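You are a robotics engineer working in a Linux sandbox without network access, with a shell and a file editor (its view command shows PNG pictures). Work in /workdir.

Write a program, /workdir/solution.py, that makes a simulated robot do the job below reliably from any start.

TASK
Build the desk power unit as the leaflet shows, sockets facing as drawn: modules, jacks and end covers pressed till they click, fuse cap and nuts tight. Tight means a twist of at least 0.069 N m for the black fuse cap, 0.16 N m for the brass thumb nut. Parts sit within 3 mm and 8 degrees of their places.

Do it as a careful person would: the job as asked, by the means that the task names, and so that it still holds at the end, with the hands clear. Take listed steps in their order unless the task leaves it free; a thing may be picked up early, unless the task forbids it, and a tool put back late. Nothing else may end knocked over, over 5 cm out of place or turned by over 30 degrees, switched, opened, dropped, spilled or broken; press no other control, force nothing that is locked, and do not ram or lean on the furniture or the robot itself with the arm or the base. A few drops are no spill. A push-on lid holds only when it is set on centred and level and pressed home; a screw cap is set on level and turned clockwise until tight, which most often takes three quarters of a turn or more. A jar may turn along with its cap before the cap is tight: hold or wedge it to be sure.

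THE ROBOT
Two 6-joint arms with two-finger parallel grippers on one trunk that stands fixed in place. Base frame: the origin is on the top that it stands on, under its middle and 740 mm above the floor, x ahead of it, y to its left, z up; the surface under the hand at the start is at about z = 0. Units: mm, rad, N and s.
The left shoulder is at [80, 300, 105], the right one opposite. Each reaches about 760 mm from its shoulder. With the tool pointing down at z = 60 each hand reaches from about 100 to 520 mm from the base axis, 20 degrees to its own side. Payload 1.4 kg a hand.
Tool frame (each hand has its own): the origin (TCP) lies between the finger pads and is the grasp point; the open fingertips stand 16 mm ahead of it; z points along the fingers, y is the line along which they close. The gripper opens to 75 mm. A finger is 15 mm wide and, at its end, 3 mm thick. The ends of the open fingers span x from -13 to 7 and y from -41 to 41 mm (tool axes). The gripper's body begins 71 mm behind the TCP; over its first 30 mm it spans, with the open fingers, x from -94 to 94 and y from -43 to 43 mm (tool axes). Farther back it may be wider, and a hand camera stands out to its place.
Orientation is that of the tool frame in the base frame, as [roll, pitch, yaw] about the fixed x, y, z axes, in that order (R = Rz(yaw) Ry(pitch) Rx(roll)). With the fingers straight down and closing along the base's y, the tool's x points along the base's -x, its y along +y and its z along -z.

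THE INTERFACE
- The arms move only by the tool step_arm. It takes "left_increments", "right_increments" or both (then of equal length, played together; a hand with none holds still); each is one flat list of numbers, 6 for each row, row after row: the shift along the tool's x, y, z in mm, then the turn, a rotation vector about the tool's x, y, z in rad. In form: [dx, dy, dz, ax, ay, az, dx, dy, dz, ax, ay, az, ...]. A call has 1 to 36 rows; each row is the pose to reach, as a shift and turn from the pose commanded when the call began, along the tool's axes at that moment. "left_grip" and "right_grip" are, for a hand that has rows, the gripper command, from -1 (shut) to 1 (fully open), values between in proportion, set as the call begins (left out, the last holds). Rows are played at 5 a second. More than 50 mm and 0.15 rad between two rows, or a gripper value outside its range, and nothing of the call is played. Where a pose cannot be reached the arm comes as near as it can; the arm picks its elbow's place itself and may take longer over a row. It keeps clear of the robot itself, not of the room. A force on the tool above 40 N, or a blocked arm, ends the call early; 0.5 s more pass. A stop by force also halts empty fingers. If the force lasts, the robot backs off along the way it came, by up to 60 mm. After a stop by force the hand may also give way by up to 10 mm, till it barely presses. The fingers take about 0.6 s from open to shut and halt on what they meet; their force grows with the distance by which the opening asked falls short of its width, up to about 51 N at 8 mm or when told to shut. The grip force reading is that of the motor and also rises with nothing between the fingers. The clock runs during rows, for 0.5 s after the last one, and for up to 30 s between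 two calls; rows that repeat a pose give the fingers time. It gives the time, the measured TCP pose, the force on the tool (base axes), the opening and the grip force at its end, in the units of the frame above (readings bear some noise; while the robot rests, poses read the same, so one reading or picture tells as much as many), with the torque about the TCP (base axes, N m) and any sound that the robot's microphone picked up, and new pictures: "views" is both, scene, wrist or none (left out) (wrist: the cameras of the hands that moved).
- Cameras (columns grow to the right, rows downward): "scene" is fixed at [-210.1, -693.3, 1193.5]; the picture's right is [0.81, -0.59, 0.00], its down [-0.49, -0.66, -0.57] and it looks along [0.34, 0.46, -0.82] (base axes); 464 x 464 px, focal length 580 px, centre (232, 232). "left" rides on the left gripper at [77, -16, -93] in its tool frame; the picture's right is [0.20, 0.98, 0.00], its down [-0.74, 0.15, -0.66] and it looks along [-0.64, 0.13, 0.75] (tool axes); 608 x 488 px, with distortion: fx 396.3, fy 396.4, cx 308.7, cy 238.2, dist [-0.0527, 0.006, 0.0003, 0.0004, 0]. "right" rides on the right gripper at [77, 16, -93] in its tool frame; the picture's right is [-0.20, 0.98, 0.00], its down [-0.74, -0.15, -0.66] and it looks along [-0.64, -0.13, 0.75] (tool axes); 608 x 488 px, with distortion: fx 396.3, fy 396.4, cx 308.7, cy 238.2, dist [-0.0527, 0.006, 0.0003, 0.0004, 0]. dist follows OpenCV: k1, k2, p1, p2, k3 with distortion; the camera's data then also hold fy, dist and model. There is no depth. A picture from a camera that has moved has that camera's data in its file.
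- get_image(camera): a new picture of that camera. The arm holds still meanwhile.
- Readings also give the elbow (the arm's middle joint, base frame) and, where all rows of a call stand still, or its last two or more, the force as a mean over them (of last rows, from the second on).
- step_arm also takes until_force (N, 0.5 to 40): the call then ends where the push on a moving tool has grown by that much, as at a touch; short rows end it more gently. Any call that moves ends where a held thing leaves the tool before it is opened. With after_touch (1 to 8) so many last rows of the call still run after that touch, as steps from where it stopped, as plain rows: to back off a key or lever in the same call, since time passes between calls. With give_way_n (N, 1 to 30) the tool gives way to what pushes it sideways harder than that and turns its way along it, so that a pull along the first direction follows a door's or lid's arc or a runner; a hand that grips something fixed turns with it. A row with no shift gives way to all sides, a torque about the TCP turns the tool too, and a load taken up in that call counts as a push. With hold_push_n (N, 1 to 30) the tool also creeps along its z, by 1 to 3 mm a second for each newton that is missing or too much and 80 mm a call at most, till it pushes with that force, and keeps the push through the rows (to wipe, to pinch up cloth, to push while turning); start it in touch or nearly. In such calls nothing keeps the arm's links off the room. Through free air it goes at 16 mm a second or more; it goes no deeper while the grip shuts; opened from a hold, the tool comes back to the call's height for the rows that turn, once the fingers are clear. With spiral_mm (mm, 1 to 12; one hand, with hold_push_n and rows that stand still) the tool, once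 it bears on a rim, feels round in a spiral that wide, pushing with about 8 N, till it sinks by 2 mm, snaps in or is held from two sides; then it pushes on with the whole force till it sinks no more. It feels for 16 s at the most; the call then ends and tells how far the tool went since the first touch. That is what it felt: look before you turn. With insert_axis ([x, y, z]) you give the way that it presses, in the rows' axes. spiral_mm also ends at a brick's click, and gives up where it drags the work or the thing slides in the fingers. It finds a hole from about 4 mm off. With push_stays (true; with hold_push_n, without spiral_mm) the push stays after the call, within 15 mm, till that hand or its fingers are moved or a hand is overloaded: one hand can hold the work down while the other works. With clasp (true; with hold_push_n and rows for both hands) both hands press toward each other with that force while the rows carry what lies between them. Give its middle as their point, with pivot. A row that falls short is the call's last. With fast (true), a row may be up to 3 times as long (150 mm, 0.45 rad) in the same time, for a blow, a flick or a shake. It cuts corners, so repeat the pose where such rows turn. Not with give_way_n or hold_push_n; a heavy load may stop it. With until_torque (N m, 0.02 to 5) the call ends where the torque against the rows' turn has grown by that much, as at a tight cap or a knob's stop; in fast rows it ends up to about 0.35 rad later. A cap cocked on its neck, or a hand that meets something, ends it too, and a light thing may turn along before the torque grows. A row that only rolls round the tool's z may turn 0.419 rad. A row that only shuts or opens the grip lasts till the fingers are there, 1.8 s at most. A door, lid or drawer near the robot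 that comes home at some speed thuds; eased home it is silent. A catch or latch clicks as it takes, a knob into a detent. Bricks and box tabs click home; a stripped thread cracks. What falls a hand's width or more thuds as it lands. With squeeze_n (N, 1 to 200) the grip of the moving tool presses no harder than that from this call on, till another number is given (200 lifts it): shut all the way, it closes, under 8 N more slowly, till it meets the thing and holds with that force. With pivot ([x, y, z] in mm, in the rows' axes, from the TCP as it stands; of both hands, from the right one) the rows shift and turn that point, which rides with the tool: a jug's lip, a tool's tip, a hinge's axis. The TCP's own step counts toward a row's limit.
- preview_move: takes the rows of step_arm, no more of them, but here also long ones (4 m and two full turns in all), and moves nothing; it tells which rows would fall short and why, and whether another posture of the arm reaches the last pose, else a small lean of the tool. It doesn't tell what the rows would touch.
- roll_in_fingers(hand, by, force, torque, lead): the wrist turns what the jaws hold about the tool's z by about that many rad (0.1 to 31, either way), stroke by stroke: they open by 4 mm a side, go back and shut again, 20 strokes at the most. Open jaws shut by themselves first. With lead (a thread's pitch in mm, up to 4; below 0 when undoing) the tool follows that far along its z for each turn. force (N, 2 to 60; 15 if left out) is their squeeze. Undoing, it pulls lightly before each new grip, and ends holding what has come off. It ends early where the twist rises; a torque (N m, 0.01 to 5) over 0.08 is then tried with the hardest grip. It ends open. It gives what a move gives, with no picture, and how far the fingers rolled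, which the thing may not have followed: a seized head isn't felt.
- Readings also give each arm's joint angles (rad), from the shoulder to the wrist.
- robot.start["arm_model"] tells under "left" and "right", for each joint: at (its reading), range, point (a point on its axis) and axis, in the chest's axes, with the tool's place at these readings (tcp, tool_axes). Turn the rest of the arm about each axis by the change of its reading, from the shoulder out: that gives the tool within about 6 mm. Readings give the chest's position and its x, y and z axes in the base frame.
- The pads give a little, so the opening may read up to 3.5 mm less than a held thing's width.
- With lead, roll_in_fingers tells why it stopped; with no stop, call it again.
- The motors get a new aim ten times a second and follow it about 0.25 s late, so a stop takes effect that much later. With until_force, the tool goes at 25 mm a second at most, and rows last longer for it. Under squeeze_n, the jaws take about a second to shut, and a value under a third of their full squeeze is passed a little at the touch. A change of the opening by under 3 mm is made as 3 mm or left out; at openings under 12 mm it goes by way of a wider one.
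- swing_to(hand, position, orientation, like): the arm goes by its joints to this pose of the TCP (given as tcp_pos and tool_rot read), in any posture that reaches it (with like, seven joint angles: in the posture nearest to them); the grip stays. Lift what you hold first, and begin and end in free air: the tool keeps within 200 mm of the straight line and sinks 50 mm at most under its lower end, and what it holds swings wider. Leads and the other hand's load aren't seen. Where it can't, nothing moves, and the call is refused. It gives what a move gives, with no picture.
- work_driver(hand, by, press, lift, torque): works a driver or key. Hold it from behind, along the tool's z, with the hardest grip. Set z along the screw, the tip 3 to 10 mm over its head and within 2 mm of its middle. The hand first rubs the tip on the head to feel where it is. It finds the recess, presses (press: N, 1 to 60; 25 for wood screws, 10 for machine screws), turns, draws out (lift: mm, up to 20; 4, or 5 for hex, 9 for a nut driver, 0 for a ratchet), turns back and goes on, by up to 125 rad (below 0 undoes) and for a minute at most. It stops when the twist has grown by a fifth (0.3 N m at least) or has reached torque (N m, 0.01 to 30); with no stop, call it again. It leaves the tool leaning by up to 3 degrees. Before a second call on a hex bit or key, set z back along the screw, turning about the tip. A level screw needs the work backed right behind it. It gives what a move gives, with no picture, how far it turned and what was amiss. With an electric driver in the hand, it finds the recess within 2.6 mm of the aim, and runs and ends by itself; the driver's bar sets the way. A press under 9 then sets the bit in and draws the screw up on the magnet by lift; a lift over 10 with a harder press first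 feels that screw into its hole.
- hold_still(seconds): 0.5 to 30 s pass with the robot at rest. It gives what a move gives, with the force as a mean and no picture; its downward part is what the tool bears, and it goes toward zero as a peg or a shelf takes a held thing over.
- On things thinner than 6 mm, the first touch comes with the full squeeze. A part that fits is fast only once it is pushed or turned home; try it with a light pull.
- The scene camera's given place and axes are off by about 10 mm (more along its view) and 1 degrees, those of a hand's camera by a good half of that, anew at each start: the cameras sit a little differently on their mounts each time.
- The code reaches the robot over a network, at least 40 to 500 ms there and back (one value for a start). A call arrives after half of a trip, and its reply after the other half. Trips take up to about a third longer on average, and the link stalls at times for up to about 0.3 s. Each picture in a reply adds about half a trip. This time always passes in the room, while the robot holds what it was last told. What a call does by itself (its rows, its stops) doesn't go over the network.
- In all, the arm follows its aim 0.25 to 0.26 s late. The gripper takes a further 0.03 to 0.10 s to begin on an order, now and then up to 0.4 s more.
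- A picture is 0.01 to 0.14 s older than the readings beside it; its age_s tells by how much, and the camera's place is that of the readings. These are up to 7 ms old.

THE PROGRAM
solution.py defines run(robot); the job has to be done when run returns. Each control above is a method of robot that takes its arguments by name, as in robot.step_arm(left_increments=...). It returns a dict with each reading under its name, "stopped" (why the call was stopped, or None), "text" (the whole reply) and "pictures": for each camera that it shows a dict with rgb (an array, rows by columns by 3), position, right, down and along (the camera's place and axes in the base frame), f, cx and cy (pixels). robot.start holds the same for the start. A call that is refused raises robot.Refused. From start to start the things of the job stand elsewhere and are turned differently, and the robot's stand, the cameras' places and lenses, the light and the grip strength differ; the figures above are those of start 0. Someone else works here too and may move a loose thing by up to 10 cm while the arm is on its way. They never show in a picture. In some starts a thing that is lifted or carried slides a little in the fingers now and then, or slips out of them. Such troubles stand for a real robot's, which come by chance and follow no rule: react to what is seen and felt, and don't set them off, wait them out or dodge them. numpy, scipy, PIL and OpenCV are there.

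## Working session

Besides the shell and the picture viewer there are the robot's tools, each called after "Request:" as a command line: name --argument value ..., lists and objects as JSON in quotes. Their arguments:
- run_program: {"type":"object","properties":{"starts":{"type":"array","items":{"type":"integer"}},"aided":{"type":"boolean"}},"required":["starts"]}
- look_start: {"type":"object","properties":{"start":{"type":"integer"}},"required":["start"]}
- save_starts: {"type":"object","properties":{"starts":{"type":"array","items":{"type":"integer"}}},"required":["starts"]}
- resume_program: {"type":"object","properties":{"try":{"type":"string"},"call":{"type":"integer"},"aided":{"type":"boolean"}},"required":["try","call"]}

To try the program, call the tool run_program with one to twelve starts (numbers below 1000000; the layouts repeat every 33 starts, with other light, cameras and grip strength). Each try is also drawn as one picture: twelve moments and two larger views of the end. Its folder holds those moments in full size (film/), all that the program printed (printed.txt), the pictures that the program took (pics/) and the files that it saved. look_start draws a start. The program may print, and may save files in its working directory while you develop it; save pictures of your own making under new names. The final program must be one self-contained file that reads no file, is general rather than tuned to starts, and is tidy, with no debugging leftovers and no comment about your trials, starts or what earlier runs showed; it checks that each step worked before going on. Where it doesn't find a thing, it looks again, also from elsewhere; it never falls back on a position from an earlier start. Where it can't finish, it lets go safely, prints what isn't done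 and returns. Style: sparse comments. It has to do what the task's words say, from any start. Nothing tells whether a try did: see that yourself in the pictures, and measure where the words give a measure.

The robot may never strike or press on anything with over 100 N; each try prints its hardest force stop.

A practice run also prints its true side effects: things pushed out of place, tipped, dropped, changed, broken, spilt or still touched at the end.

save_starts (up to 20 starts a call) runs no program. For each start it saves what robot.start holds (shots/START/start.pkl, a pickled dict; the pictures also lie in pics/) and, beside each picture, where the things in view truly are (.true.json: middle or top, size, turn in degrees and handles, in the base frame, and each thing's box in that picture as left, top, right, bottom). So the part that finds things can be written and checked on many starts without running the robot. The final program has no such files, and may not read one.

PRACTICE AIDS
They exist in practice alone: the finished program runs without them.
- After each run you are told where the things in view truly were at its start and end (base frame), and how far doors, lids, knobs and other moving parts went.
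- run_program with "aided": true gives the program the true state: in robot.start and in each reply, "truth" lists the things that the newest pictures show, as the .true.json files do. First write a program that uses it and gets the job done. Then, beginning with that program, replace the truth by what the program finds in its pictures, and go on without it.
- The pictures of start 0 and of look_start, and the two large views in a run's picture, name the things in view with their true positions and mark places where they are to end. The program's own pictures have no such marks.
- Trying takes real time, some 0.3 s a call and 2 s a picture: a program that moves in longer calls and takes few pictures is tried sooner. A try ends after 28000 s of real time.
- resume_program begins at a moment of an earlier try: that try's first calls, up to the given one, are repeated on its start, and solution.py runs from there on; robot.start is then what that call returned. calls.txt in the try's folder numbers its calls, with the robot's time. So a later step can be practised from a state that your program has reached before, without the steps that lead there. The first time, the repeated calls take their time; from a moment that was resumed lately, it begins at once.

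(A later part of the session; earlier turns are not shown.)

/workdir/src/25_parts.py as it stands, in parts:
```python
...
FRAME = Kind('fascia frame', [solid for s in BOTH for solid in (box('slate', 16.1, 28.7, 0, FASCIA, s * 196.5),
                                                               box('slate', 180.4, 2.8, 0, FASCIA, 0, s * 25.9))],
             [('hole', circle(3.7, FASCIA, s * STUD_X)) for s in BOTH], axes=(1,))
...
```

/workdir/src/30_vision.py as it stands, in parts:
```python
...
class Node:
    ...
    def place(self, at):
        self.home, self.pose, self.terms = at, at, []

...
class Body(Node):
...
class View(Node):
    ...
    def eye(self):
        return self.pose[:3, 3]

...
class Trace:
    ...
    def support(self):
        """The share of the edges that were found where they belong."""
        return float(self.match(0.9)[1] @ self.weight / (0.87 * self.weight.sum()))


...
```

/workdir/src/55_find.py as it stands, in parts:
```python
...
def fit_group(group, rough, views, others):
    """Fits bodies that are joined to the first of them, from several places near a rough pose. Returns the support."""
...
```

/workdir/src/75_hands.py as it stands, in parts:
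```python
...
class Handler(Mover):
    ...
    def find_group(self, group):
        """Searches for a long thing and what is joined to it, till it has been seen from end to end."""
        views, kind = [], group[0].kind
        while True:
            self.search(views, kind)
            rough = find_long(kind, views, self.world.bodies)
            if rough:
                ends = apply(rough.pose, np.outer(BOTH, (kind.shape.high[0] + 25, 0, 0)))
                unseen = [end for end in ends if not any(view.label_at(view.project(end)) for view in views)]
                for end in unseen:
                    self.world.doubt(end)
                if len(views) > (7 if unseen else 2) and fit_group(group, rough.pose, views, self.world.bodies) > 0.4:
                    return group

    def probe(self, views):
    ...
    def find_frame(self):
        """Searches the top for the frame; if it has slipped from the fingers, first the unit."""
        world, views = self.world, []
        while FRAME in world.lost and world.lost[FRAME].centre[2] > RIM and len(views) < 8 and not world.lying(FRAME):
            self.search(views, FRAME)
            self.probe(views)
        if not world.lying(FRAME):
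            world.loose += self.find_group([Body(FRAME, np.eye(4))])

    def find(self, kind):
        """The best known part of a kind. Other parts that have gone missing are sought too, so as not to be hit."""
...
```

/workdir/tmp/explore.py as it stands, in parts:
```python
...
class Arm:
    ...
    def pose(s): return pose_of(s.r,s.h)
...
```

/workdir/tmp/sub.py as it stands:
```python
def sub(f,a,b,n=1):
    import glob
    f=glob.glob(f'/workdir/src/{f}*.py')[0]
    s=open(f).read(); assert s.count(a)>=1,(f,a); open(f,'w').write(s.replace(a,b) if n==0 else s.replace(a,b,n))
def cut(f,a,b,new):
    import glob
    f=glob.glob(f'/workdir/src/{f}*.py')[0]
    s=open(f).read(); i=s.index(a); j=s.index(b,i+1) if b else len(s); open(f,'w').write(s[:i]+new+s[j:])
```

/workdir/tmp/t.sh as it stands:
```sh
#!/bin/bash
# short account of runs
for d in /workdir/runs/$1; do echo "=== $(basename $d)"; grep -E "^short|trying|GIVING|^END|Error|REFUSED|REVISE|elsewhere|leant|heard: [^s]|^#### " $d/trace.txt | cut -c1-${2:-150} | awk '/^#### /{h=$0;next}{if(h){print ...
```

```bash
cd /workdir; grep -E "^####|trying|GIVING|END|HEIGHT|take|put|DRAG|REVISE" runs/050_start2/trace.txt | cut -c1-110 | sed -n '16,90p'; sed -n '/^def fit_group/,/^def [a-z]/p;/^def compare/,/^def [a-z]/p;/^def find_long/,/^def [a-z]/p' src/55_find.py
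```

```text
  787 HEIGHT thumb nut 5.8 sup 0.9 slack [-1.7  0.8  0.9  0.3 -0.3  0. ] unit 0.87 [283.7  47.4 -89.9]
  788 HEIGHT thumb nut 5.8 sup 0.93 slack [ 0.4  0.4  0.3 -0.  -0.2  0.1] unit 0.88 [283.8  47.5 -89.9]
  793 HEIGHT thumb nut 4.6 sup 0.91 slack [-0.5 -0.2  0.7  0.7  0.2  0.3] unit 0.85 [283.8  47.3 -89.9]
  798 HEIGHT thumb nut 4.3 sup 0.92 slack [-0.2 -0.1  0.6  0.8  0.4  0.3] unit 0.85 [283.9  47.3 -89.9]
  803 HEIGHT thumb nut 4.0 sup 0.91 slack [-0.4 -0.1  0.6  1.   0.3  0.2] unit 0.85 [284.   47.2 -89.8]
  808 HEIGHT thumb nut 3.5 sup 0.89 slack [ 0.   0.   1.   0.1 -0.2  0.1] unit 0.87 [284.1  47.1 -89.9]
  813 HEIGHT thumb nut 3.2 sup 0.89 slack [-0.1 -0.2  0.6  0.8  0.3  0.3] unit 0.85 [284.1  47.  -89.8]
  818 HEIGHT thumb nut 2.9 sup 0.91 slack [ 0.  -0.2  1.   0.2 -0.2  0. ] unit 0.86 [284.2  46.9 -89.9]
  823 HEIGHT thumb nut 2.6 sup 0.92 slack [0.4 0.1 0.8 0.8 0.2 0.3] unit 0.84 [284.3  47.  -89.8]
  828 HEIGHT thumb nut 2.1 sup 0.89 slack [ 0.3  0.1  0.9  0.2 -0.2  0.1] unit 0.87 [284.4  46.9 -89.9]
  833 HEIGHT thumb nut 1.9 sup 0.87 slack [ 0.4 -0.1  0.9  0.  -0.2 -0. ] unit 0.86 [284.5  46.9 -89.9]
  838 HEIGHT thumb nut 1.6 sup 0.9 slack [0.7 0.2 0.7 0.6 0.2 0.3] unit 0.84 [284.6  47.  -89.8]
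  843 HEIGHT thumb nut 1.1 sup 0.93 slack [ 0.  -0.3  0.6  0.9  0.4  0.1] unit 0.86 [284.6  46.8 -89.8]
  848 HEIGHT thumb nut 0.8 sup 0.9 slack [0.4 0.  0.6 0.9 0.3 0.3] unit 0.85 [284.8  46.8 -89.8]
  853 HEIGHT thumb nut 0.3 sup 0.87 slack [ 0.2 -0.2  0.7  0.8  0.5  0.1] unit 0.85 [284.8  46.8 -89.8]
  858 HEIGHT thumb nut 0.0 sup 0.86 slack [ 0.3 -0.2  0.7  0.6  0.1  0.1] unit 0.83 [284.9  46.8 -89.8]
  863 HEIGHT thumb nut -0.1 sup 0.87 slack [ 0.4 -0.2  0.8  0.9  0.2  0.2] unit 0.85 [285.   46.8 -89.8]
  869 HEIGHT thumb nut -0.3 sup 0.87 slack [ 0.5  0.   0.9  0.  -0.1 -0.1] unit 0.85 [285.1  46.8 -89.9]
#### STEP 17 thumb nut
 take thumb nut at [181. -13.   7.] up 1.0 right tilt 0 w 25 cost 0.0 via []
  892 HEIGHT thumb nut 4.9 sup 0.9 slack [ 0.6  0.8  0.1  0.3 -0.4  0.1] unit 0.88 [283.9  47.7 -90.2]
  893 HEIGHT thumb nut 5.3 sup 0.92 slack [ 0.8  0.4 -0.1 -0.3 -0.3  0.1] unit 0.91 [283.7  47.9 -90.2]
  898 HEIGHT thumb nut 4.7 sup 0.88 slack [-0.  -0.1 -0.2 -0.4 -0.4 -0.1] unit 0.91 [283.8  47.8 -90.2]
  903 HEIGHT thumb nut 4.1 sup 0.9 slack [-0.3 -0.2  0.1 -0.3 -0.3 -0.2] unit 0.92 [283.8  47.7 -90.3]
  908 HEIGHT thumb nut 3.3 sup 0.89 slack [-0.3 -0.1 -0.  -0.3 -0.4 -0.1] unit 0.91 [283.8  47.7 -90.2]
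  913 HEIGHT thumb nut 2.9 sup 0.9 slack [-0.1 -0.1  0.1 -0.4 -0.3 -0.1] unit 0.91 [283.8  47.7 -90.3]
  918 HEIGHT thumb nut 2.2 sup 0.9 slack [-0.2 -0.1  0.  -0.3 -0.4 -0.1] unit 0.91 [283.8  47.7 -90.3]
  923 HEIGHT thumb nut 1.7 sup 0.9 slack [-0.4 -0.2 -0.1 -0.3 -0.4 -0.1] unit 0.91 [283.8  47.6 -90.3]
  928 HEIGHT thumb nut 1.1 sup 0.91 slack [-0.2 -0.  -0.1 -0.3 -0.3 -0.1] unit 0.91 [283.8  47.6 -90.3]
  933 HEIGHT thumb nut 0.3 sup 0.9 slack [-0.2 -0.1 -0.  -0.4 -0.4 -0.1] unit 0.91 [283.8  47.6 -90.3]
  939 HEIGHT thumb nut 0.0 sup 0.91 slack [-0.3 -0.1 -0.1 -0.4 -0.4 -0.1] unit 0.91 [283.8  47.6 -90.3]
END built 18 t=3966.4
def find_long(kind, views, bodies):
    """Slides and turns the footprint of the housing or the frame over what the views show."""
    maps = np.array([overhead(view, unexplained(view, bodies), 8) for view in views])
    field = np.float32(((maps > SHADE).sum(0) - np.isin(maps, (BARE, SHADE)).sum(0)) / ((maps > HIDDEN).sum(0) + 0.3))
    field = cv2.resize(field, None, fx=0.5, fy=0.5, interpolation=cv2.INTER_AREA)
    found = []
    for yaw in np.arange(-180, 0, 1.5) * DEG:
        inside = np.zeros((131, 131), np.uint8)
        for solid in kind.shape.solids:
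            fill(inside, apply(turn(z=yaw), solid) / (2 * CELL) + 65, 1)
        ring = cv2.dilate(inside, disc(3)) - cv2.dilate(inside, disc(1))
        _, score, _, at = cv2.minMaxLoc(cv2.filter2D(field, -1, np.float32(inside / inside.sum() - ring / ring.sum())))
        found.append((score, shift(*CORNER + (np.array(at[::-1]) * 2 + 0.5) * CELL) @ turn(z=yaw)))
    score, at = max(found, key=lambda pair: pair[0])
    return Body(kind, at) if score > 0.7 else None


def agreement(view, body, scene):
def compare(guesses, views, scene, reaches=(6, 3)):
    """Fits rival guesses at one thing. Returns those that hold, each after its score."""
    rows = []
    for body in guesses:
        body.loosen(4 * (ANYHOW if body.propped else ON_TOP))
        traces = fit([(view, body) for view in views], scene, reaches)
        rows.append([sum(t.support() * t.weight.sum() for t in traces), sum(t.weight.sum() for t in traces),
                     *sum(agreement(view, body, scene) for view in views)])
    found, sought, gain, area = np.array(rows).T + 1e-6
    close = norm(views[0].eye - guesses[0].centre) < 220
    upended = [(b.pose[2, 2] < -0.9) * (-0.04 if close and b.kind is NUT else 0.15) for b in guesses]
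    scores = (found - 0.55 * sought) / sought.max() + gain / area.max() - upended
    shiny = np.array([body.kind is FUSE for body in guesses])
    coloured = (gain > np.where(found > 0.8 * sought, 0, 0.5) * area) & (area > 40)
    good = (found > (0.55 + 0.1 * shiny) * sought) & (shiny | coloured)
    return [(scores[i], guesses[i]) for i in np.flatnonzero(good)]


def orient(view, body, scene):
def fit_group(group, rough, views, others):
    """Fits bodies that are joined to the first of them, from several places near a rough pose. Returns the support."""
    offsets, tries = [inv(group[0].pose) @ body.pose for body in group], []
    for x, y in itertools.product(range(-42, 43, 14), (-10, 10)):
        drift = Unknown(6)
        for body, offset in zip(group, offsets):
            body.place(rough @ shift(x, y) @ offset)
            body.free(adjoint(inv(offset)) * 8 * ON_TOP, drift)
        for view in views:
            view.place(view.home)
            view.free(adjoint(inv(view.arm.mount)) * SLACK)
        traces = fit([(view, body) for view in views for body in in_sight(view, group, 500)], group + others, (16, 8, 3))
        tries.append((support(traces), group[0].pose))
    score, at = max(tries, key=lambda pair: pair[0])
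    for body, offset in zip(group, offsets):
        body.place(at @ offset)
    return score


def calibrate(views, bodies, reaches):
```

```bash
cd /workdir/tmp; cat > e53.py <<'E'
from sub import *
sub('55','''    score, at = max(tries, key=lambda pair: pair[0])
    for body, offset in zip(group, offsets):
        body.place(at @ offset)
    return score
''','''    group[0].score, at = max(tries, key=lambda pair: pair[0])
    for body, offset in zip(group, offsets):
        body.place(at @ offset)
''')
sub('55','from several places near a rough pose. Returns the support."""','from several places near a rough pose."""')
sub('75','''                if len(views) > (7 if unseen else 2) and fit_group(group, rough.pose, views, self.world.bodies) > 0.4:
                    return group
''','''                if len(views) > (7 if unseen else 2):
                    fit_group(group, rough.pose, views, self.world.bodies)
                    if group[0].score > 0.4:
                        return group
''')
sub('75','''            world.loose += self.find_group([Body(FRAME, np.eye(4))])
''','''            world.loose += self.find_group([Body(FRAME, np.eye(4))])
            world.lost.pop(FRAME, None)
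''')
E
python3 e53.py; cd ..; grep -n "fit_group" src/[0-9]*.py; cat src/x7.py; ./mk x7; rm -f tmp/stop; tar czf bak/src_051.tgz src; df -h /workdir | tail -1
```

```text
src/55_find.py:175:def fit_group(group, rough, views, others):
src/75_hands.py:144:                    fit_group(group, rough.pose, views, self.world.bodies)


def run(robot):
    with Log():
        b = Builder(Tap(robot))
        print('views', len(b.survey())); summary(b); checkpoint(b, 'survey')
        go(b)
/dev/vda        252G   17G   65G  21% /
```

Request:
run_program --starts '[504,500,497,507,512,513,520,523,525,495,498,499]'

```text
start 504: the program ran to its end; ended at 2591 s after 886 calls; force stops 0; side effects: none; picture: runs/051_start504/film.png
truly, at the start (base frame, mm): fascia frame middle [292.0, 78.0, 9.0], turned -95.0 degrees; black switch module middle [395.0, 267.0, 11.0], turned -21.0 degrees; yellow fuse module middle [203.0, 462.0, 23.0], turned -83.0 degrees; white socket module middle [124.0, 570.0, 20.0], turned -96.0 degrees; white socket module middle [484.0, 365.0, 20.0], turned -22.0 degrees; white socket module middle [273.0, 347.0, 20.0], turned -104.0 degrees; red socket module middle [365.0, 376.0, 20.0], turned -75.0 degrees; grey charger module middle [393.0, 591.0, 11.0], turned -20.0 degrees; black data module middle [304.0, -411.0, 20.0], turned -134.0 degrees; blue number module middle [136.0, -253.0, 11.0], turned 173.0 degrees; blue data jack middle [373.0, -251.0, 7.0], turned -13.0 degrees; green data jack middle [70.0, -62.0, 7.0], turned -157.0 degrees; black fuse cap middle [390.0, -120.0, 10.0], turned 80.0 degrees; brass thumb nut middle [379.0, 115.0, 7.0], turned 141.0 degrees; black end cover middle [400.0, 434.0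, 20.0], turned -96.0 degrees; brass thumb nut middle [231.0, -248.0, 7.0], turned -90.0 degrees
truly, at the end (base frame, mm): fascia frame middle [182.0, 97.0, 37.0], turned -90.0 degrees; yellow fuse module middle [181.0, 244.0, 29.0], turned -88.0 degrees; white socket module middle [182.0, 165.0, 26.0], turned -90.0 degrees; white socket module middle [182.0, 120.0, 26.0], turned -90.0 degrees; red socket module middle [182.0, 75.0, 26.0], turned -90.0 degrees; grey charger module middle [183.0, 42.0, 26.0], turned 90.0 degrees; black data module middle [183.0, -15.0, 26.0], turned -90.0 degrees; blue number module middle [183.0, -71.0, 26.0], turned -90.0 degrees; blue data jack middle [183.0, 17.0, 42.0], turned -90.0 degrees; green data jack middle [183.0, -4.0, 42.0], turned 91.0 degrees; orange data jack middle [183.0, -25.0, 42.0], turned 91.0 degrees; purple data jack middle [183.0, -46.0, 42.0], turned -90.0 degrees; brass thumb nut middle [183.0, -100.0, 52.0], turned -57.0 degrees; black end cover middle [184.0, -125.0, 26.0], turned -90.0 degrees; black end cover middle [181.0, 321.0, 26.0], turned -89.0 degrees; drilled wooden block middle [309.0, -264.0, 8.0], turned -72.0 degrees

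start 500: the program ran to its end; ended at 2085 s after 765 calls; force stops 0; side effects: none; picture: runs/051_start500/film.png
truly, at the start (base frame, mm): cartridge fuse middle [526.0, -274.0, 21.0], turned -106.0 degrees; fascia frame middle [454.0, 1.0, 9.0], turned 87.0 degrees; black switch module middle [194.0, 253.0, 22.0], turned -81.0 degrees; yellow fuse module middle [254.0, 328.0, 23.0], turned -78.0 degrees; white socket module middle [200.0, 469.0, 20.0], turned -84.0 degrees; white socket module middle [382.0, 270.0, 20.0], turned -71.0 degrees; white socket module middle [273.0, 424.0, 20.0], turned -79.0 degrees; red socket module middle [502.0, 274.0, 20.0], turned 21.0 degrees; black data module middle [173.0, -107.0, 20.0], turned -66.0 degrees; blue number module middle [298.0, -288.0, 11.0], turned 155.0 degrees; blue data jack middle [232.0, -308.0, 7.0], turned -94.0 degrees; green data jack middle [383.0, -359.0, 7.0], turned -8.0 degrees; orange data jack middle [223.0, -255.0, 7.0], turned 101.0 degrees; purple data jack middle [360.0, -167.0, 7.0], turned 38.0 degrees; black fuse cap middle [279.0, -378.0, 10.0], turned -142.0 degrees; brass thumb nut middle [355.0, -55.0, 7.0], turned 110.0 degrees
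truly, at the end (base frame, mm): fascia frame middle [283.0, -2.0, 37.0], turned 90.0 degrees; black switch module middle [283.0, 167.0, 28.0], turned -91.0 degrees; white socket module middle [283.0, 20.0, 26.0], turned -90.0 degrees; white socket module middle [283.0, 110.0, 26.0], turned -90.0 degrees; white socket module middle [283.0, 65.0, 26.0], turned -90.0 degrees; red socket module middle [283.0, -25.0, 26.0], turned -91.0 degrees; grey charger module middle [283.0, -58.0, 26.0], turned 90.0 degrees; black data module middle [283.0, -115.0, 26.0], turned -90.0 degrees; blue number module middle [283.0, -171.0, 26.0], turned -89.0 degrees; green data jack middle [283.0, -105.0, 42.0], turned -90.0 degrees; orange data jack middle [283.0, -126.0, 42.0], turned -90.0 degrees; purple data jack middle [283.0, -147.0, 42.0], turned 90.0 degrees; black fuse cap middle [283.0, 144.0, 56.0], turned 105.0 degrees; brass thumb nut middle [283.0, 195.0, 52.0], turned 144.0 degrees; black end cover middle [282.0, 221.0, 26.0], turned 90.0 degrees; brass thumb nut middle [284.0, -200.0, 52.0], turned -107.0 degrees

start 497: the program ran to its end; ended at 2713 s after 1002 calls; force stops 0; side effects: none; picture: runs/051_start497/film.png
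truly, at the start (base frame, mm): cartridge fuse middle [444.0, -178.0, 21.0], turned -97.0 degrees; fascia frame middle [368.0, 42.0, 9.0], turned -91.0 degrees; black switch module middle [568.0, 368.0, 11.0], turned -107.0 degrees; yellow fuse module middle [154.0, 289.0, 23.0], turned -70.0 degrees; white socket module middle [184.0, 432.0, 20.0], turned -93.0 degrees; white socket module middle [392.0, 343.0, 20.0], turned -93.0 degrees; white socket module middle [337.0, 410.0, 20.0], turned -111.0 degrees; red socket module middle [474.0, 222.0, 20.0], turned -64.0 degrees; grey charger module middle [413.0, 581.0, 11.0], turned 148.0 degrees; black data module middle [618.0, -379.0, 20.0], turned 155.0 degrees; blue number module middle [376.0, -267.0, 11.0], turned -87.0 degrees; blue data jack middle [262.0, -390.0, 7.0], turned 108.0 degrees; green data jack middle [284.0, -293.0, 7.0], turned 112.0 degrees; purple data jack middle [354.0, -423.0, 7.0], turned 96.0 degrees; black fuse cap middle [444.0, -343.0, 10.0], turned -98.0 degrees; brass thumb nut middle [183.0, -13.0, 7.0], turned 130.0 degrees
truly, at the end (base frame, mm): fascia frame middle [283.0, 47.0, 37.0], turned -90.0 degrees; black switch module middle [283.0, 216.0, 28.0], turned 90.0 degrees; yellow fuse module middle [283.0, 194.0, 29.0], turned -90.0 degrees; white socket module middle [283.0, 160.0, 26.0], turned -90.0 degrees; white socket module middle [283.0, 115.0, 26.0], turned -90.0 degrees; white socket module middle [283.0, 70.0, 26.0], turned -90.0 degrees; red socket module middle [283.0, 25.0, 26.0], turned -91.0 degrees; grey charger module middle [283.0, -9.0, 26.0], turned 90.0 degrees; black data module middle [283.0, -65.0, 26.0], turned -90.0 degrees; blue number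 module middle [283.0, -121.0, 26.0], turned -89.0 degrees; blue data jack middle [283.0, -33.0, 42.0], turned -90.0 degrees; green data jack middle [283.0, -54.0, 42.0], turned -90.0 degrees; orange data jack middle [283.0, -75.0, 42.0], turned -89.0 degrees; purple data jack middle [283.0, -96.0, 42.0], turned -90.0 degrees; black fuse cap middle [283.0, 194.0, 56.0], turned -26.0 degrees; brass thumb nut middle [283.0, 245.0, 52.0], turned -71.0 degrees

start 507: the program ran to its end; ended at 2693 s after 882 calls; force stops 0; side effects: none; picture: runs/051_start507/film.png
truly, at the start (base frame, mm): cartridge fuse middle [463.0, -393.0, 21.0], turned -56.0 degrees; fascia frame middle [372.0, -49.0, 9.0], turned -87.0 degrees; black switch module middle [468.0, 119.0, 11.0], turned -16.0 degrees; yellow fuse module middle [229.0, 236.0, 23.0], turned -109.0 degrees; white socket module middle [214.0, 423.0, 20.0], turned -107.0 degrees; white socket module middle [345.0, 223.0, 20.0], turned -100.0 degrees; white socket module middle [328.0, 301.0, 20.0], turned -77.0 degrees; red socket module middle [444.0, 236.0, 20.0], turned -49.0 degrees; grey charger module middle [296.0, 415.0, 20.0], turned -79.0 degrees; black data module middle [196.0, -528.0, 20.0], turned -115.0 degrees; blue number module middle [137.0, -186.0, 11.0], turned -72.0 degrees; blue data jack middle [260.0, -443.0, 7.0], turned 139.0 degrees; green data jack middle [463.0, -238.0, 7.0], turned -141.0 degrees; orange data jack middle [530.0, -294.0, 7.0], turned -104.0 degrees; purple data jack middle [165.0, -290.0, 7.0], turned -9.0 degrees; black fuse cap middle [433.0, -492.0, 10.0], turned 176.0 degrees
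truly, at the end (base frame, mm): fascia frame middle [283.0, -53.0, 37.0], turned -90.0 degrees; black switch module middle [283.0, 117.0, 28.0], turned -91.0 degrees; yellow fuse module middle [283.0, 94.0, 29.0], turned -91.0 degrees; white socket module middle [283.0, -30.0, 26.0], turned -90.0 degrees; white socket module middle [283.0, 60.0, 26.0], turned -90.0 degrees; white socket module middle [283.0, 15.0, 26.0], turned -90.0 degrees; red socket module middle [283.0, -75.0, 26.0], turned -90.0 degrees; grey charger module middle [283.0, -108.0, 26.0], turned -90.0 degrees; black data module middle [283.0, -165.0, 26.0], turned -90.0 degrees; blue number module middle [283.0, -221.0, 26.0], turned -90.0 degrees; green data jack middle [283.0, -155.0, 42.0], turned 90.0 degrees; orange data jack middle [283.0, -176.0, 42.0], turned 90.0 degrees; purple data jack middle [283.0, -197.0, 42.0], turned 90.0 degrees; black fuse cap middle [283.0, 94.0, 56.0], turned 149.0 degrees; brass thumb nut middle [283.0, -250.0, 52.0], turned -18.0 degrees; black end cover middle [283.0, -275.0, 26.0], turned 89.0 degrees

start 512: the program ran to its end; ended at 2634 s after 843 calls; force stops 0; side effects: none; picture: runs/051_start512/film.png
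truly, at the start (base frame, mm): cartridge fuse middle [484.0, -204.0, 21.0], turned -87.0 degrees; fascia frame middle [426.0, 57.0, 9.0], turned -87.0 degrees; black switch module middle [189.0, 293.0, 11.0], turned -160.0 degrees; yellow fuse module middle [189.0, 364.0, 23.0], turned -114.0 degrees; white socket module middle [246.0, 461.0, 20.0], turned -118.0 degrees; white socket module middle [362.0, 346.0, 20.0], turned -83.0 degrees; white socket module middle [359.0, 441.0, 20.0], turned -82.0 degrees; red socket module middle [473.0, 330.0, 20.0], turned -85.0 degrees; grey charger module middle [456.0, 474.0, 20.0], turned -97.0 degrees; black data module middle [516.0, -352.0, 20.0], turned 26.0 degrees; blue number module middle [395.0, -440.0, 11.0], turned -172.0 degrees; blue data jack middle [74.0, -139.0, 7.0], turned 49.0 degrees; green data jack middle [430.0, -238.0, 7.0], turned -151.0 degrees; orange data jack middle [327.0, -306.0, 7.0], turned 172.0 degrees; purple data jack middle [501.0, 66.0, 7.0], turned -13.0 degrees; black fuse cap middle [235.0, -277.0, 10.0], turned -139.0 degrees
truly, at the end (base frame, mm): fascia frame middle [284.0, 47.0, 37.0], turned -90.0 degrees; black switch module middle [283.0, 217.0, 28.0], turned 90.0 degrees; yellow fuse module middle [283.0, 194.0, 29.0], turned 89.0 degrees; white socket module middle [284.0, 116.0, 26.0], turned -91.0 degrees; white socket module middle [283.0, 161.0, 26.0], turned -90.0 degrees; white socket module middle [284.0, 71.0, 26.0], turned -91.0 degrees; black data module middle [284.0, -65.0, 26.0], turned -90.0 degrees; blue number module middle [284.0, -121.0, 26.0], turned -89.0 degrees; orange data jack middle [284.0, -75.0, 42.0], turned 89.0 degrees; purple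 data jack middle [284.0, -96.0, 42.0], turned -89.0 degrees; black fuse cap middle [283.0, 194.0, 56.0], turned -66.0 degrees; brass thumb nut middle [283.0, 246.0, 52.0], turned 31.0 degrees; black end cover middle [284.0, -175.0, 26.0], turned 90.0 degrees; brass thumb nut middle [284.0, -149.0, 52.0], turned -46.0 degrees; black end cover middle [283.0, 271.0, 26.0], turned -90.0 degrees; drilled wooden block middle [484.0, -204.0, 8.0], turned -87.0 degrees

start 513: the program ran to its end; ended at 2192 s after 814 calls; force stops 0; side effects: none; picture: runs/051_start513/film.png
truly, at the start (base frame, mm): cartridge fuse middle [459.0, -430.0, 21.0], turned -95.0 degrees; fascia frame middle [403.0, -148.0, 9.0], turned -87.0 degrees; black switch module middle [128.0, -15.0, 11.0], turned 117.0 degrees; yellow fuse module middle [287.0, 195.0, 23.0], turned -93.0 degrees; white socket module middle [253.0, 265.0, 20.0], turned -61.0 degrees; white socket module middle [235.0, 139.0, 20.0], turned -85.0 degrees; white socket module middle [364.0, 135.0, 20.0], turned -120.0 degrees; grey charger module middle [275.0, 385.0, 11.0], turned -50.0 degrees; black data module middle [232.0, -471.0, 20.0], turned -96.0 degrees; blue number module middle [601.0, -425.0, 11.0], turned 92.0 degrees; blue data jack middle [82.0, -467.0, 7.0], turned 97.0 degrees; green data jack middle [144.0, -454.0, 7.0], turned 8.0 degrees; orange data jack middle [488.0, -330.0, 7.0], turned -130.0 degrees; purple data jack middle [120.0, -363.0, 7.0], turned -144.0 degrees; black fuse cap middle [364.0, -504.0, 10.0], turned -101.0 degrees; brass thumb nut middle [551.0, -609.0, 7.0], turned -26.0 degrees
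truly, at the end (base frame, mm): fascia frame middle [284.0, -153.0, 37.0], turned -90.0 degrees; black switch module middle [284.0, 17.0, 28.0], turned 90.0 degrees; white socket module middle [284.0, -39.0, 26.0], turned -91.0 degrees; white socket module middle [284.0, -129.0, 26.0], turned -90.0 degrees; red socket module middle [283.0, -174.0, 26.0], turned -90.0 degrees; grey charger module middle [283.0, -208.0, 26.0], turned 90.0 degrees; black data module middle [283.0, -264.0, 26.0], turned -90.0 degrees; blue number module middle [283.0, -321.0, 26.0], turned -90.0 degrees; blue data jack middle [283.0, -232.0, 42.0], turned -90.0 degrees; green data jack middle [283.0, -253.0, 42.0], turned 89.0 degrees; orange data jack middle [283.0, -274.0, 42.0], turned 90.0 degrees; purple data jack middle [283.0, -295.0, 42.0], turned 90.0 degrees; black fuse cap middle [284.0, -6.0, 56.0], turned -174.0 degrees; brass thumb nut middle [284.0, 46.0, 52.0], turned -105.0 degrees; black end cover middle [284.0, 71.0, 26.0], turned 89.0 degrees; brass thumb nut middle [283.0, -349.0, 52.0], turned 175.0 degrees

start 520: the program ran to its end; ended at 1904 s after 676 calls; force stops 0; side effects: none; picture: runs/051_start520/film.png
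truly, at the start (base frame, mm): fascia frame middle [400.0, 141.0, 9.0], turned 88.0 degrees; black switch module middle [487.0, 300.0, 11.0], turned -61.0 degrees; yellow fuse module middle [310.0, 545.0, 23.0], turned -78.0 degrees; white socket module middle [283.0, 442.0, 20.0], turned -87.0 degrees; white socket module middle [237.0, 573.0, 20.0], turned -96.0 degrees; red socket module middle [483.0, 401.0, 20.0], turned 17.0 degrees; grey charger module middle [312.0, 675.0, 11.0], turned 145.0 degrees; black data module middle [125.0, 67.0, 20.0], turned -119.0 degrees; blue number module middle [590.0, -298.0, 11.0], turned 81.0 degrees; blue data jack middle [172.0, -228.0, 7.0], turned -49.0 degrees; green data jack middle [504.0, -211.0, 7.0], turned 104.0 degrees; orange data jack middle [302.0, -308.0, 7.0], turned -3.0 degrees; purple data jack middle [107.0, -25.0, 7.0], turned -12.0 degrees; brass thumb nut middle [405.0, -129.0, 7.0], turned 46.0 degrees; black end cover middle [396.0, 458.0, 9.0], turned -32.0 degrees; brass thumb nut middle [308.0, -238.0, 7.0], turned -69.0 degrees
truly, at the end (base frame, mm): fascia frame middle [283.0, 147.0, 37.0], turned 90.0 degrees; black switch module middle [283.0, 316.0, 28.0], turned -90.0 degrees; yellow fuse module middle [283.0, 294.0, 29.0], turned 90.0 degrees; white socket module middle [283.0, 215.0, 26.0], turned -90.0 degrees; white socket module middle [283.0, 260.0, 26.0], turned -90.0 degrees; white socket module middle [283.0, 170.0, 26.0], turned -90.0 degrees; black data module middle [284.0, 35.0, 26.0], turned -90.0 degrees; blue number module middle [284.0, -21.0, 26.0], turned -90.0 degrees; black fuse cap middle [283.0, 294.0, 56.0], turned -119.0 degrees; black end cover middle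 [282.0, 371.0, 26.0], turned -89.0 degrees; brass thumb nut middle [284.0, -50.0, 52.0], turned -168.0 degrees; black end cover middle [284.0, -75.0, 26.0], turned -90.0 degrees; power unit housing middle [283.0, 148.0, 27.0], turned -90.0 degrees; green plug middle [310.0, -498.0, 6.0], turned -90.0 degrees; green patch lead middle [188.0, -515.0, 3.0]; green plug middle [310.0, -532.0, 6.0], turned -90.0 degrees

start 523: the program ran to its end; ended at 2108 s after 727 calls; force stops 0; side effects: none; picture: runs/051_start523/film.png
truly, at the start (base frame, mm): cartridge fuse middle [404.0, -402.0, 21.0], turned -70.0 degrees; fascia frame middle [453.0, -115.0, 9.0], turned -83.0 degrees; black switch module middle [203.0, -173.0, 11.0], turned -180.0 degrees; yellow fuse module middle [262.0, 285.0, 23.0], turned -93.0 degrees; white socket module middle [194.0, 353.0, 20.0], turned -63.0 degrees; white socket module middle [358.0, 154.0, 20.0], turned -167.0 degrees; white socket module middle [245.0, 170.0, 20.0], turned -90.0 degrees; red socket module middle [502.0, 175.0, 20.0], turned 135.0 degrees; grey charger module middle [319.0, 354.0, 11.0], turned 118.0 degrees; black data module middle [328.0, -409.0, 20.0], turned -92.0 degrees; blue number module middle [537.0, -462.0, 11.0], turned -40.0 degrees; blue data jack middle [402.0, -558.0, 7.0], turned 81.0 degrees; green data jack middle [447.0, -529.0, 7.0], turned 83.0 degrees; orange data jack middle [162.0, -272.0, 7.0], turned -150.0 degrees; purple data jack middle [612.0, -357.0, 7.0], turned -105.0 degrees; black fuse cap middle [57.0, -505.0, 10.0], turned -167.0 degrees
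truly, at the end (base frame, mm): fascia frame middle [283.0, -103.0, 37.0], turned -90.0 degrees; black switch module middle [283.0, 67.0, 28.0], turned 90.0 degrees; yellow fuse module middle [283.0, 44.0, 29.0], turned -91.0 degrees; white socket module middle [283.0, -35.0, 26.0], turned -90.0 degrees; white socket module middle [283.0, -80.0, 26.0], turned -90.0 degrees; white socket module middle [283.0, 10.0, 26.0], turned -90.0 degrees; red socket module middle [283.0, -125.0, 26.0], turned -89.0 degrees; grey charger module middle [283.0, -158.0, 26.0], turned 91.0 degrees; black data module middle [283.0, -214.0, 26.0], turned -90.0 degrees; blue number module middle [283.0, -271.0, 26.0], turned -90.0 degrees; blue data jack middle [283.0, -183.0, 42.0], turned -91.0 degrees; green data jack middle [283.0, -204.0, 42.0], turned 90.0 degrees; orange data jack middle [283.0, -225.0, 42.0], turned 91.0 degrees; purple data jack middle [283.0, -246.0, 42.0], turned 91.0 degrees; black fuse cap middle [283.0, 44.0, 56.0], turned 27.0 degrees; brass thumb nut middle [284.0, -300.0, 52.0], turned -117.0 degrees

start 525: the program ran to its end; ended at 2458 s after 829 calls; force stops 0; side effects: none; picture: runs/051_start525/film.png
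truly, at the start (base frame, mm): cartridge fuse middle [452.0, -282.0, 21.0], turned -94.0 degrees; fascia frame middle [364.0, 12.0, 9.0], turned -91.0 degrees; black switch module middle [140.0, 47.0, 11.0], turned 45.0 degrees; white socket module middle [238.0, 379.0, 20.0], turned -96.0 degrees; white socket module middle [309.0, 326.0, 20.0], turned -111.0 degrees; white socket module middle [350.0, 445.0, 20.0], turned -80.0 degrees; red socket module middle [458.0, 248.0, 20.0], turned 107.0 degrees; grey charger module middle [305.0, 520.0, 11.0], turned -125.0 degrees; black data module middle [353.0, -279.0, 20.0], turned 87.0 degrees; blue number module middle [165.0, -286.0, 11.0], turned 23.0 degrees; blue data jack middle [242.0, -365.0, 7.0], turned -67.0 degrees; green data jack middle [544.0, -265.0, 7.0], turned -52.0 degrees; orange data jack middle [65.0, -74.0, 7.0], turned -133.0 degrees; purple data jack middle [195.0, 109.0, 7.0], turned 93.0 degrees; black fuse cap middle [454.0, -429.0, 10.0], turned -22.0 degrees; brass thumb nut middle [334.0, -370.0, 7.0], turned -166.0 degrees
truly, at the end (base frame, mm): fascia frame middle [283.0, 48.0, 37.0], turned -90.0 degrees; black switch module middle [283.0, 217.0, 28.0], turned 90.0 degrees; yellow fuse module middle [283.0, 194.0, 29.0], turned -90.0 degrees; white socket module middle [284.0, 70.0, 26.0], turned -90.0 degrees; white socket module middle [283.0, 115.0, 26.0], turned -90.0 degrees; white socket module middle [283.0, 160.0, 26.0], turned -90.0 degrees; red socket module middle [284.0, 25.0, 26.0], turned -91.0 degrees; black data module middle [284.0, -65.0, 26.0], turned -90.0 degrees; blue number module middle [284.0, -121.0, 26.0], turned -89.0 degrees; black fuse cap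 middle [283.0, 194.0, 56.0], turned -24.0 degrees; brass thumb nut middle [284.0, -150.0, 52.0], turned 95.0 degrees; black end cover middle [284.0, -175.0, 26.0], turned 90.0 degrees; brass thumb nut middle [283.0, 245.0, 52.0], turned 19.0 degrees; black end cover middle [283.0, 271.0, 26.0], turned -90.0 degrees; drilled wooden block middle [452.0, -282.0, 8.0], turned -94.0 degrees; power unit housing middle [284.0, 48.0, 27.0], turned -90.0 degrees

start 495: the program ran to its end; ended at 2050 s after 715 calls; force stops 0; side effects: none; picture: runs/051_start495/film.png
truly, at the start (base frame, mm): fascia frame middle [376.0, 0.0, 9.0], turned -91.0 degrees; black switch module middle [479.0, 264.0, 11.0], turned -90.0 degrees; white socket module middle [253.0, 318.0, 20.0], turned -103.0 degrees; white socket module middle [358.0, 303.0, 20.0], turned -104.0 degrees; white socket module middle [345.0, 383.0, 20.0], turned -95.0 degrees; red socket module middle [474.0, 52.0, 20.0], turned -62.0 degrees; black data module middle [315.0, -392.0, 20.0], turned -72.0 degrees; blue number module middle [624.0, -284.0, 11.0], turned 178.0 degrees; blue data jack middle [291.0, -300.0, 7.0], turned -26.0 degrees; orange data jack middle [419.0, -474.0, 7.0], turned 120.0 degrees; purple data jack middle [387.0, -279.0, 7.0], turned 28.0 degrees; black fuse cap middle [476.0, -430.0, 10.0], turned -59.0 degrees; brass thumb nut middle [546.0, -319.0, 7.0], turned -98.0 degrees; black end cover middle [514.0, 349.0, 9.0], turned -145.0 degrees; brass thumb nut middle [488.0, -167.0, 7.0], turned 3.0 degrees; black end cover middle [516.0, 461.0, 9.0], turned -55.0 degrees
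truly, at the end (base frame, mm): fascia frame middle [283.0, -2.0, 37.0], turned -90.0 degrees; black switch module middle [283.0, 167.0, 28.0], turned -91.0 degrees; white socket module middle [283.0, 20.0, 26.0], turned -90.0 degrees; white socket module middle [283.0, 110.0, 26.0], turned -90.0 degrees; white socket module middle [283.0, 65.0, 26.0], turned -90.0 degrees; red socket module middle [283.0, -25.0, 26.0], turned -91.0 degrees; grey charger module middle [283.0, -58.0, 26.0], turned -89.0 degrees; black data module middle [283.0, -115.0, 26.0], turned -90.0 degrees; blue number module middle [283.0, -171.0, 26.0], turned -90.0 degrees; blue data jack middle [283.0, -83.0, 42.0], turned -90.0 degrees; green data jack middle [283.0, -104.0, 42.0], turned -91.0 degrees; orange data jack middle [283.0, -125.0, 42.0], turned -90.0 degrees; purple data jack middle [283.0, -146.0, 42.0], turned -89.0 degrees; black fuse cap middle [283.0, 144.0, 56.0], turned -114.0 degrees; brass thumb nut middle [284.0, -200.0, 52.0], turned 118.0 degrees; black end cover middle [284.0, -225.0, 26.0], turned 89.0 degrees

start 498: the program ran to its end; ended at 2770 s after 935 calls; force stops 0; side effects: none; picture: runs/051_start498/film.png
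truly, at the start (base frame, mm): cartridge fuse middle [537.0, -167.0, 21.0], turned -92.0 degrees; fascia frame middle [385.0, 60.0, 9.0], turned 88.0 degrees; black switch module middle [477.0, 169.0, 11.0], turned 136.0 degrees; yellow fuse module middle [203.0, 347.0, 23.0], turned -61.0 degrees; white socket module middle [363.0, 327.0, 20.0], turned -14.0 degrees; white socket module middle [340.0, 482.0, 20.0], turned -67.0 degrees; red socket module middle [530.0, 367.0, 20.0], turned -19.0 degrees; grey charger module middle [339.0, 597.0, 11.0], turned 116.0 degrees; black data module middle [320.0, -356.0, 20.0], turned 2.0 degrees; blue number module middle [153.0, -112.0, 11.0], turned -60.0 degrees; blue data jack middle [584.0, -263.0, 7.0], turned -150.0 degrees; orange data jack middle [468.0, -61.0, 7.0], turned -8.0 degrees; purple data jack middle [144.0, 73.0, 7.0], turned -16.0 degrees; black fuse cap middle [241.0, -263.0, 10.0], turned -135.0 degrees; brass thumb nut middle [411.0, -241.0, 7.0], turned -6.0 degrees; black end cover middle [313.0, 392.0, 20.0], turned -62.0 degrees
truly, at the end (base frame, mm): fascia frame middle [284.0, 98.0, 37.0], turned 90.0 degrees; white socket module middle [284.0, 120.0, 26.0], turned -91.0 degrees; white socket module middle [284.0, 210.0, 26.0], turned -90.0 degrees; white socket module middle [284.0, 165.0, 26.0], turned -90.0 degrees; red socket module middle [284.0, 75.0, 26.0], turned -91.0 degrees; grey charger module middle [283.0, 42.0, 26.0], turned 90.0 degrees; black fuse cap middle [284.0, 244.0, 56.0], turned -101.0 degrees; brass thumb nut middle [284.0, 295.0, 52.0], turned 135.0 degrees; black end cover middle [284.0, 321.0, 26.0], turned -89.0 degrees; brass thumb nut middle [283.0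, -100.0, 52.0], turned 123.0 degrees; black end cover middle [283.0, -125.0, 26.0], turned -90.0 degrees; power unit housing middle [284.0, 98.0, 27.0], turned -90.0 degrees; green plug middle [310.0, -548.0, 6.0], turned -90.0 degrees; green patch lead middle [188.0, -565.0, 3.0]; green plug middle [310.0, -582.0, 6.0], turned -90.0 degrees; drilled wooden block middle [537.0, -167.0, 8.0], turned -92.0 degrees

start 499: the program ran to its end; ended at 2017 s after 699 calls; force stops 0; side effects: none; picture: runs/051_start499/film.png
truly, at the start (base frame, mm): cartridge fuse middle [474.0, -132.0, 21.0], turned -83.0 degrees; fascia frame middle [381.0, 77.0, 9.0], turned -86.0 degrees; black switch module middle [171.0, 317.0, 11.0], turned -13.0 degrees; white socket module middle [307.0, 616.0, 20.0], turned -110.0 degrees; white socket module middle [456.0, 356.0, 20.0], turned -125.0 degrees; white socket module middle [309.0, 488.0, 20.0], turned 102.0 degrees; red socket module middle [554.0, 426.0, 20.0], turned 59.0 degrees; grey charger module middle [382.0, 647.0, 11.0], turned -145.0 degrees; black data module middle [143.0, -115.0, 20.0], turned 103.0 degrees; blue number module middle [527.0, -236.0, 11.0], turned -158.0 degrees; blue data jack middle [565.0, -303.0, 7.0], turned -174.0 degrees; green data jack middle [118.0, -24.0, 7.0], turned -127.0 degrees; orange data jack middle [170.0, -258.0, 7.0], turned -2.0 degrees; purple data jack middle [464.0, -28.0, 7.0], turned -118.0 degrees; brass thumb nut middle [467.0, 21.0, 7.0], turned -24.0 degrees; black end cover middle [443.0, 461.0, 9.0], turned -59.0 degrees
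truly, at the end (base frame, mm): fascia frame middle [283.0, 147.0, 37.0], turned -90.0 degrees; black switch module middle [283.0, 316.0, 28.0], turned 90.0 degrees; black data module middle [284.0, 36.0, 26.0], turned -90.0 degrees; blue number module middle [284.0, -21.0, 26.0], turned -89.0 degrees; orange data jack middle [284.0, 25.0, 42.0], turned 91.0 degrees; purple data jack middle [284.0, 4.0, 42.0], turned 91.0 degrees; black fuse cap middle [283.0, 294.0, 56.0], turned -10.0 degrees; brass thumb nut middle [284.0, -50.0, 52.0], turned -60.0 degrees; black end cover middle [283.0, 371.0, 26.0], turned -90.0 degrees; brass thumb nut middle [283.0, 345.0, 52.0], turned 71.0 degrees; black end cover middle [284.0, -75.0, 26.0], turned 90.0 degrees; power unit housing middle [283.0, 148.0, 27.0], turned -90.0 degrees; green plug middle [310.0, -498.0, 6.0], turned -90.0 degrees; green patch lead middle [188.0, -515.0, 3.0]; green plug middle [310.0, -532.0, 6.0], turned -90.0 degrees; drilled wooden block middle [476.0, -131.0, 8.0], turned -83.0 degrees
```

```bash
cd /workdir; cat tmp/u.sh; for d in runs/051_*; do echo "== $d: $(grep -E 'END|GIVING|Error' $d/trace.txt | tr '\n' ' ')"; grep -E "trying again|elsewhere|DRAG|FOUND|out of reach|stopped in.*(force on the tool [^c]|blocked)|thud" $d/trace.txt | cut -c1-130 | sort | uniq -c; done; cat tmp/ends.py; python3 tmp/ends.py 051
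```

```text
#!/bin/bash
/workdir/tmp/t.sh "$1" ${2:-130} | grep -v "REVISE\|forced drop\|again: the held thing left\|heard: thud\|^short" | awk '/^####/{h=$0;next}{if(h && $0 !~ /^END|^===/){print h};h="";print}' | uniq -c | sed 's/^ *1 //'
== runs/051_start495: END built 20 t=2050.3 
== runs/051_start497: END built 20 t=2713.3 
      1 trying again: stopped in row 4 (right hand): the held thing left the tool; the commanded pose is now the measured one
      1 trying again: stopped in row 5 (right hand): the held thing left the tool; the commanded pose is now the measured one
      1 trying again: stopped in row 6 (left hand): the held thing left the tool; the commanded pose is now the measured one
      1 trying again: the thumb nut could not be taken as it is needed
      1 trying again: the thumb nut is not in its place
== runs/051_start498: END built 20 t=2770.3 
      1    [749] heard: thud | stopped in row 5 (left hand): the held thing left the tool; the commanded pose is now the measured one
      1 trying again: stopped in row 22 (right hand): the held thing left the tool; the commanded pose is now the measured one
      1 trying again: stopped in row 4 (left hand): the held thing left the tool; the commanded pose is now the measured one
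      1 trying again: stopped in row 5 (left hand): the held thing left the tool; the commanded pose is now the measured one
      1 trying again: stopped in row 6 (left hand): the held thing left the tool; the commanded pose is now the measured one
      1 trying again: stopped in row 6 (right hand): the held thing left the tool; the commanded pose is now the measured one
      1 trying again: the thumb nut is not in its place
== runs/051_start499: END built 20 t=2017.1 
== runs/051_start500: END built 20 t=2084.5 
      2 trying again: stopped in row 6 (left hand): the held thing left the tool; the commanded pose is now the measured one
== runs/051_start504: END built 20 t=2590.9 
      1 trying again: stopped in row 29 (left hand): the held thing left the tool; the commanded pose is now the measured one
      1 trying again: stopped in row 3 (right hand): the force on the tool changed by as much as was asked; the commanded pose now lies on
      1 trying again: stopped in row 6 (left hand): the held thing left the tool; the commanded pose is now the measured one
      2 trying again: the data module is nowhere to be seen
== runs/051_start507: END built 20 t=2693.1 
      1    [394] heard: thud | stopped in row 11 (right hand): the held thing left the tool; the commanded pose is now the measured one
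      1    [49] right hand out of reach, approached as far as the arm can: row 30 (row 30: the arm would meet the robot's body; short by 5
      1    [656] heard: thud | stopped in row 14 (right hand): the held thing left the tool; the commanded pose is now the measured one
      1 trying again: stopped in row 11 (right hand): the held thing left the tool; the commanded pose is now the measured one
      1 trying again: stopped in row 14 (right hand): the held thing left the tool; the commanded pose is now the measured one
      1 trying again: stopped in row 20 (left hand): the held thing left the tool; the commanded pose is now the measured one
      1 trying again: stopped in row 22 (right hand): the held thing left the tool; the commanded pose is now the measured one
      1 trying again: stopped in row 6 (right hand): the held thing left the tool; the commanded pose is now the measured one
== runs/051_start512: END built 20 t=2634.0 
      1 trying again: stopped in row 6 (left hand): the held thing left the tool; the commanded pose is now the measured one
== runs/051_start513: END built 20 t=2192.2 
      1    [443] right hand out of reach, approached as far as the arm can: row 5 (row 5: the arm would meet the robot's body; short by 10
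      1    [454] right hand out of reach, approached as far as the arm can: row 5 (row 5: the arm would meet the robot's body; short by 4.
      1  DRAG purple jack [ 119. -361.    7.]
      1 trying again: stopped in row 24 (right hand): the held thing left the tool; the commanded pose is now the measured one
      1 trying again: stopped in row 5 (right hand): the held thing left the tool; the commanded pose is now the measured one
      2 trying again: the right hand fell short
== runs/051_start520: END built 20 t=1903.6 
== runs/051_start523: END built 20 t=2107.9 
== runs/051_start525: END built 20 t=2458.3 
      1    [447] left hand out of reach, approached as far as the arm can: row 3 (row 3: joint 4 at its end (1 is at the shoulder); short 
      1 trying again: the left hand fell short
import sys,glob,cv2,numpy as np
ims=[]
for d in sorted(glob.glob(f'runs/{sys.argv[1]}*')):
    for side in('left','right'):
        f=sorted(glob.glob(f'{d}/pics/*_{side}.png'),key=lambda p:int(p.split('/')[-1].split('_')[0]))[-1]
        im=cv2.imread(f);im=np.clip(im*(200/np.percentile(im,95)),0,255).astype(np.uint8)
        im=cv2.resize(im,None,fx=.55,fy=.55,interpolation=cv2.INTER_AREA)
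        cv2.putText(im,d.split('start')[1]+' '+f.split('/')[-1][:-4],(3,14),0,.5,(0,255,255),1);ims.append(im)
while len(ims)%4: ims.append(ims[0]*0)
cv2.imwrite('tmp/m.png',np.vstack([np.hstack(ims[i:i+4]) for i in range(0,len(ims),4)]))
```

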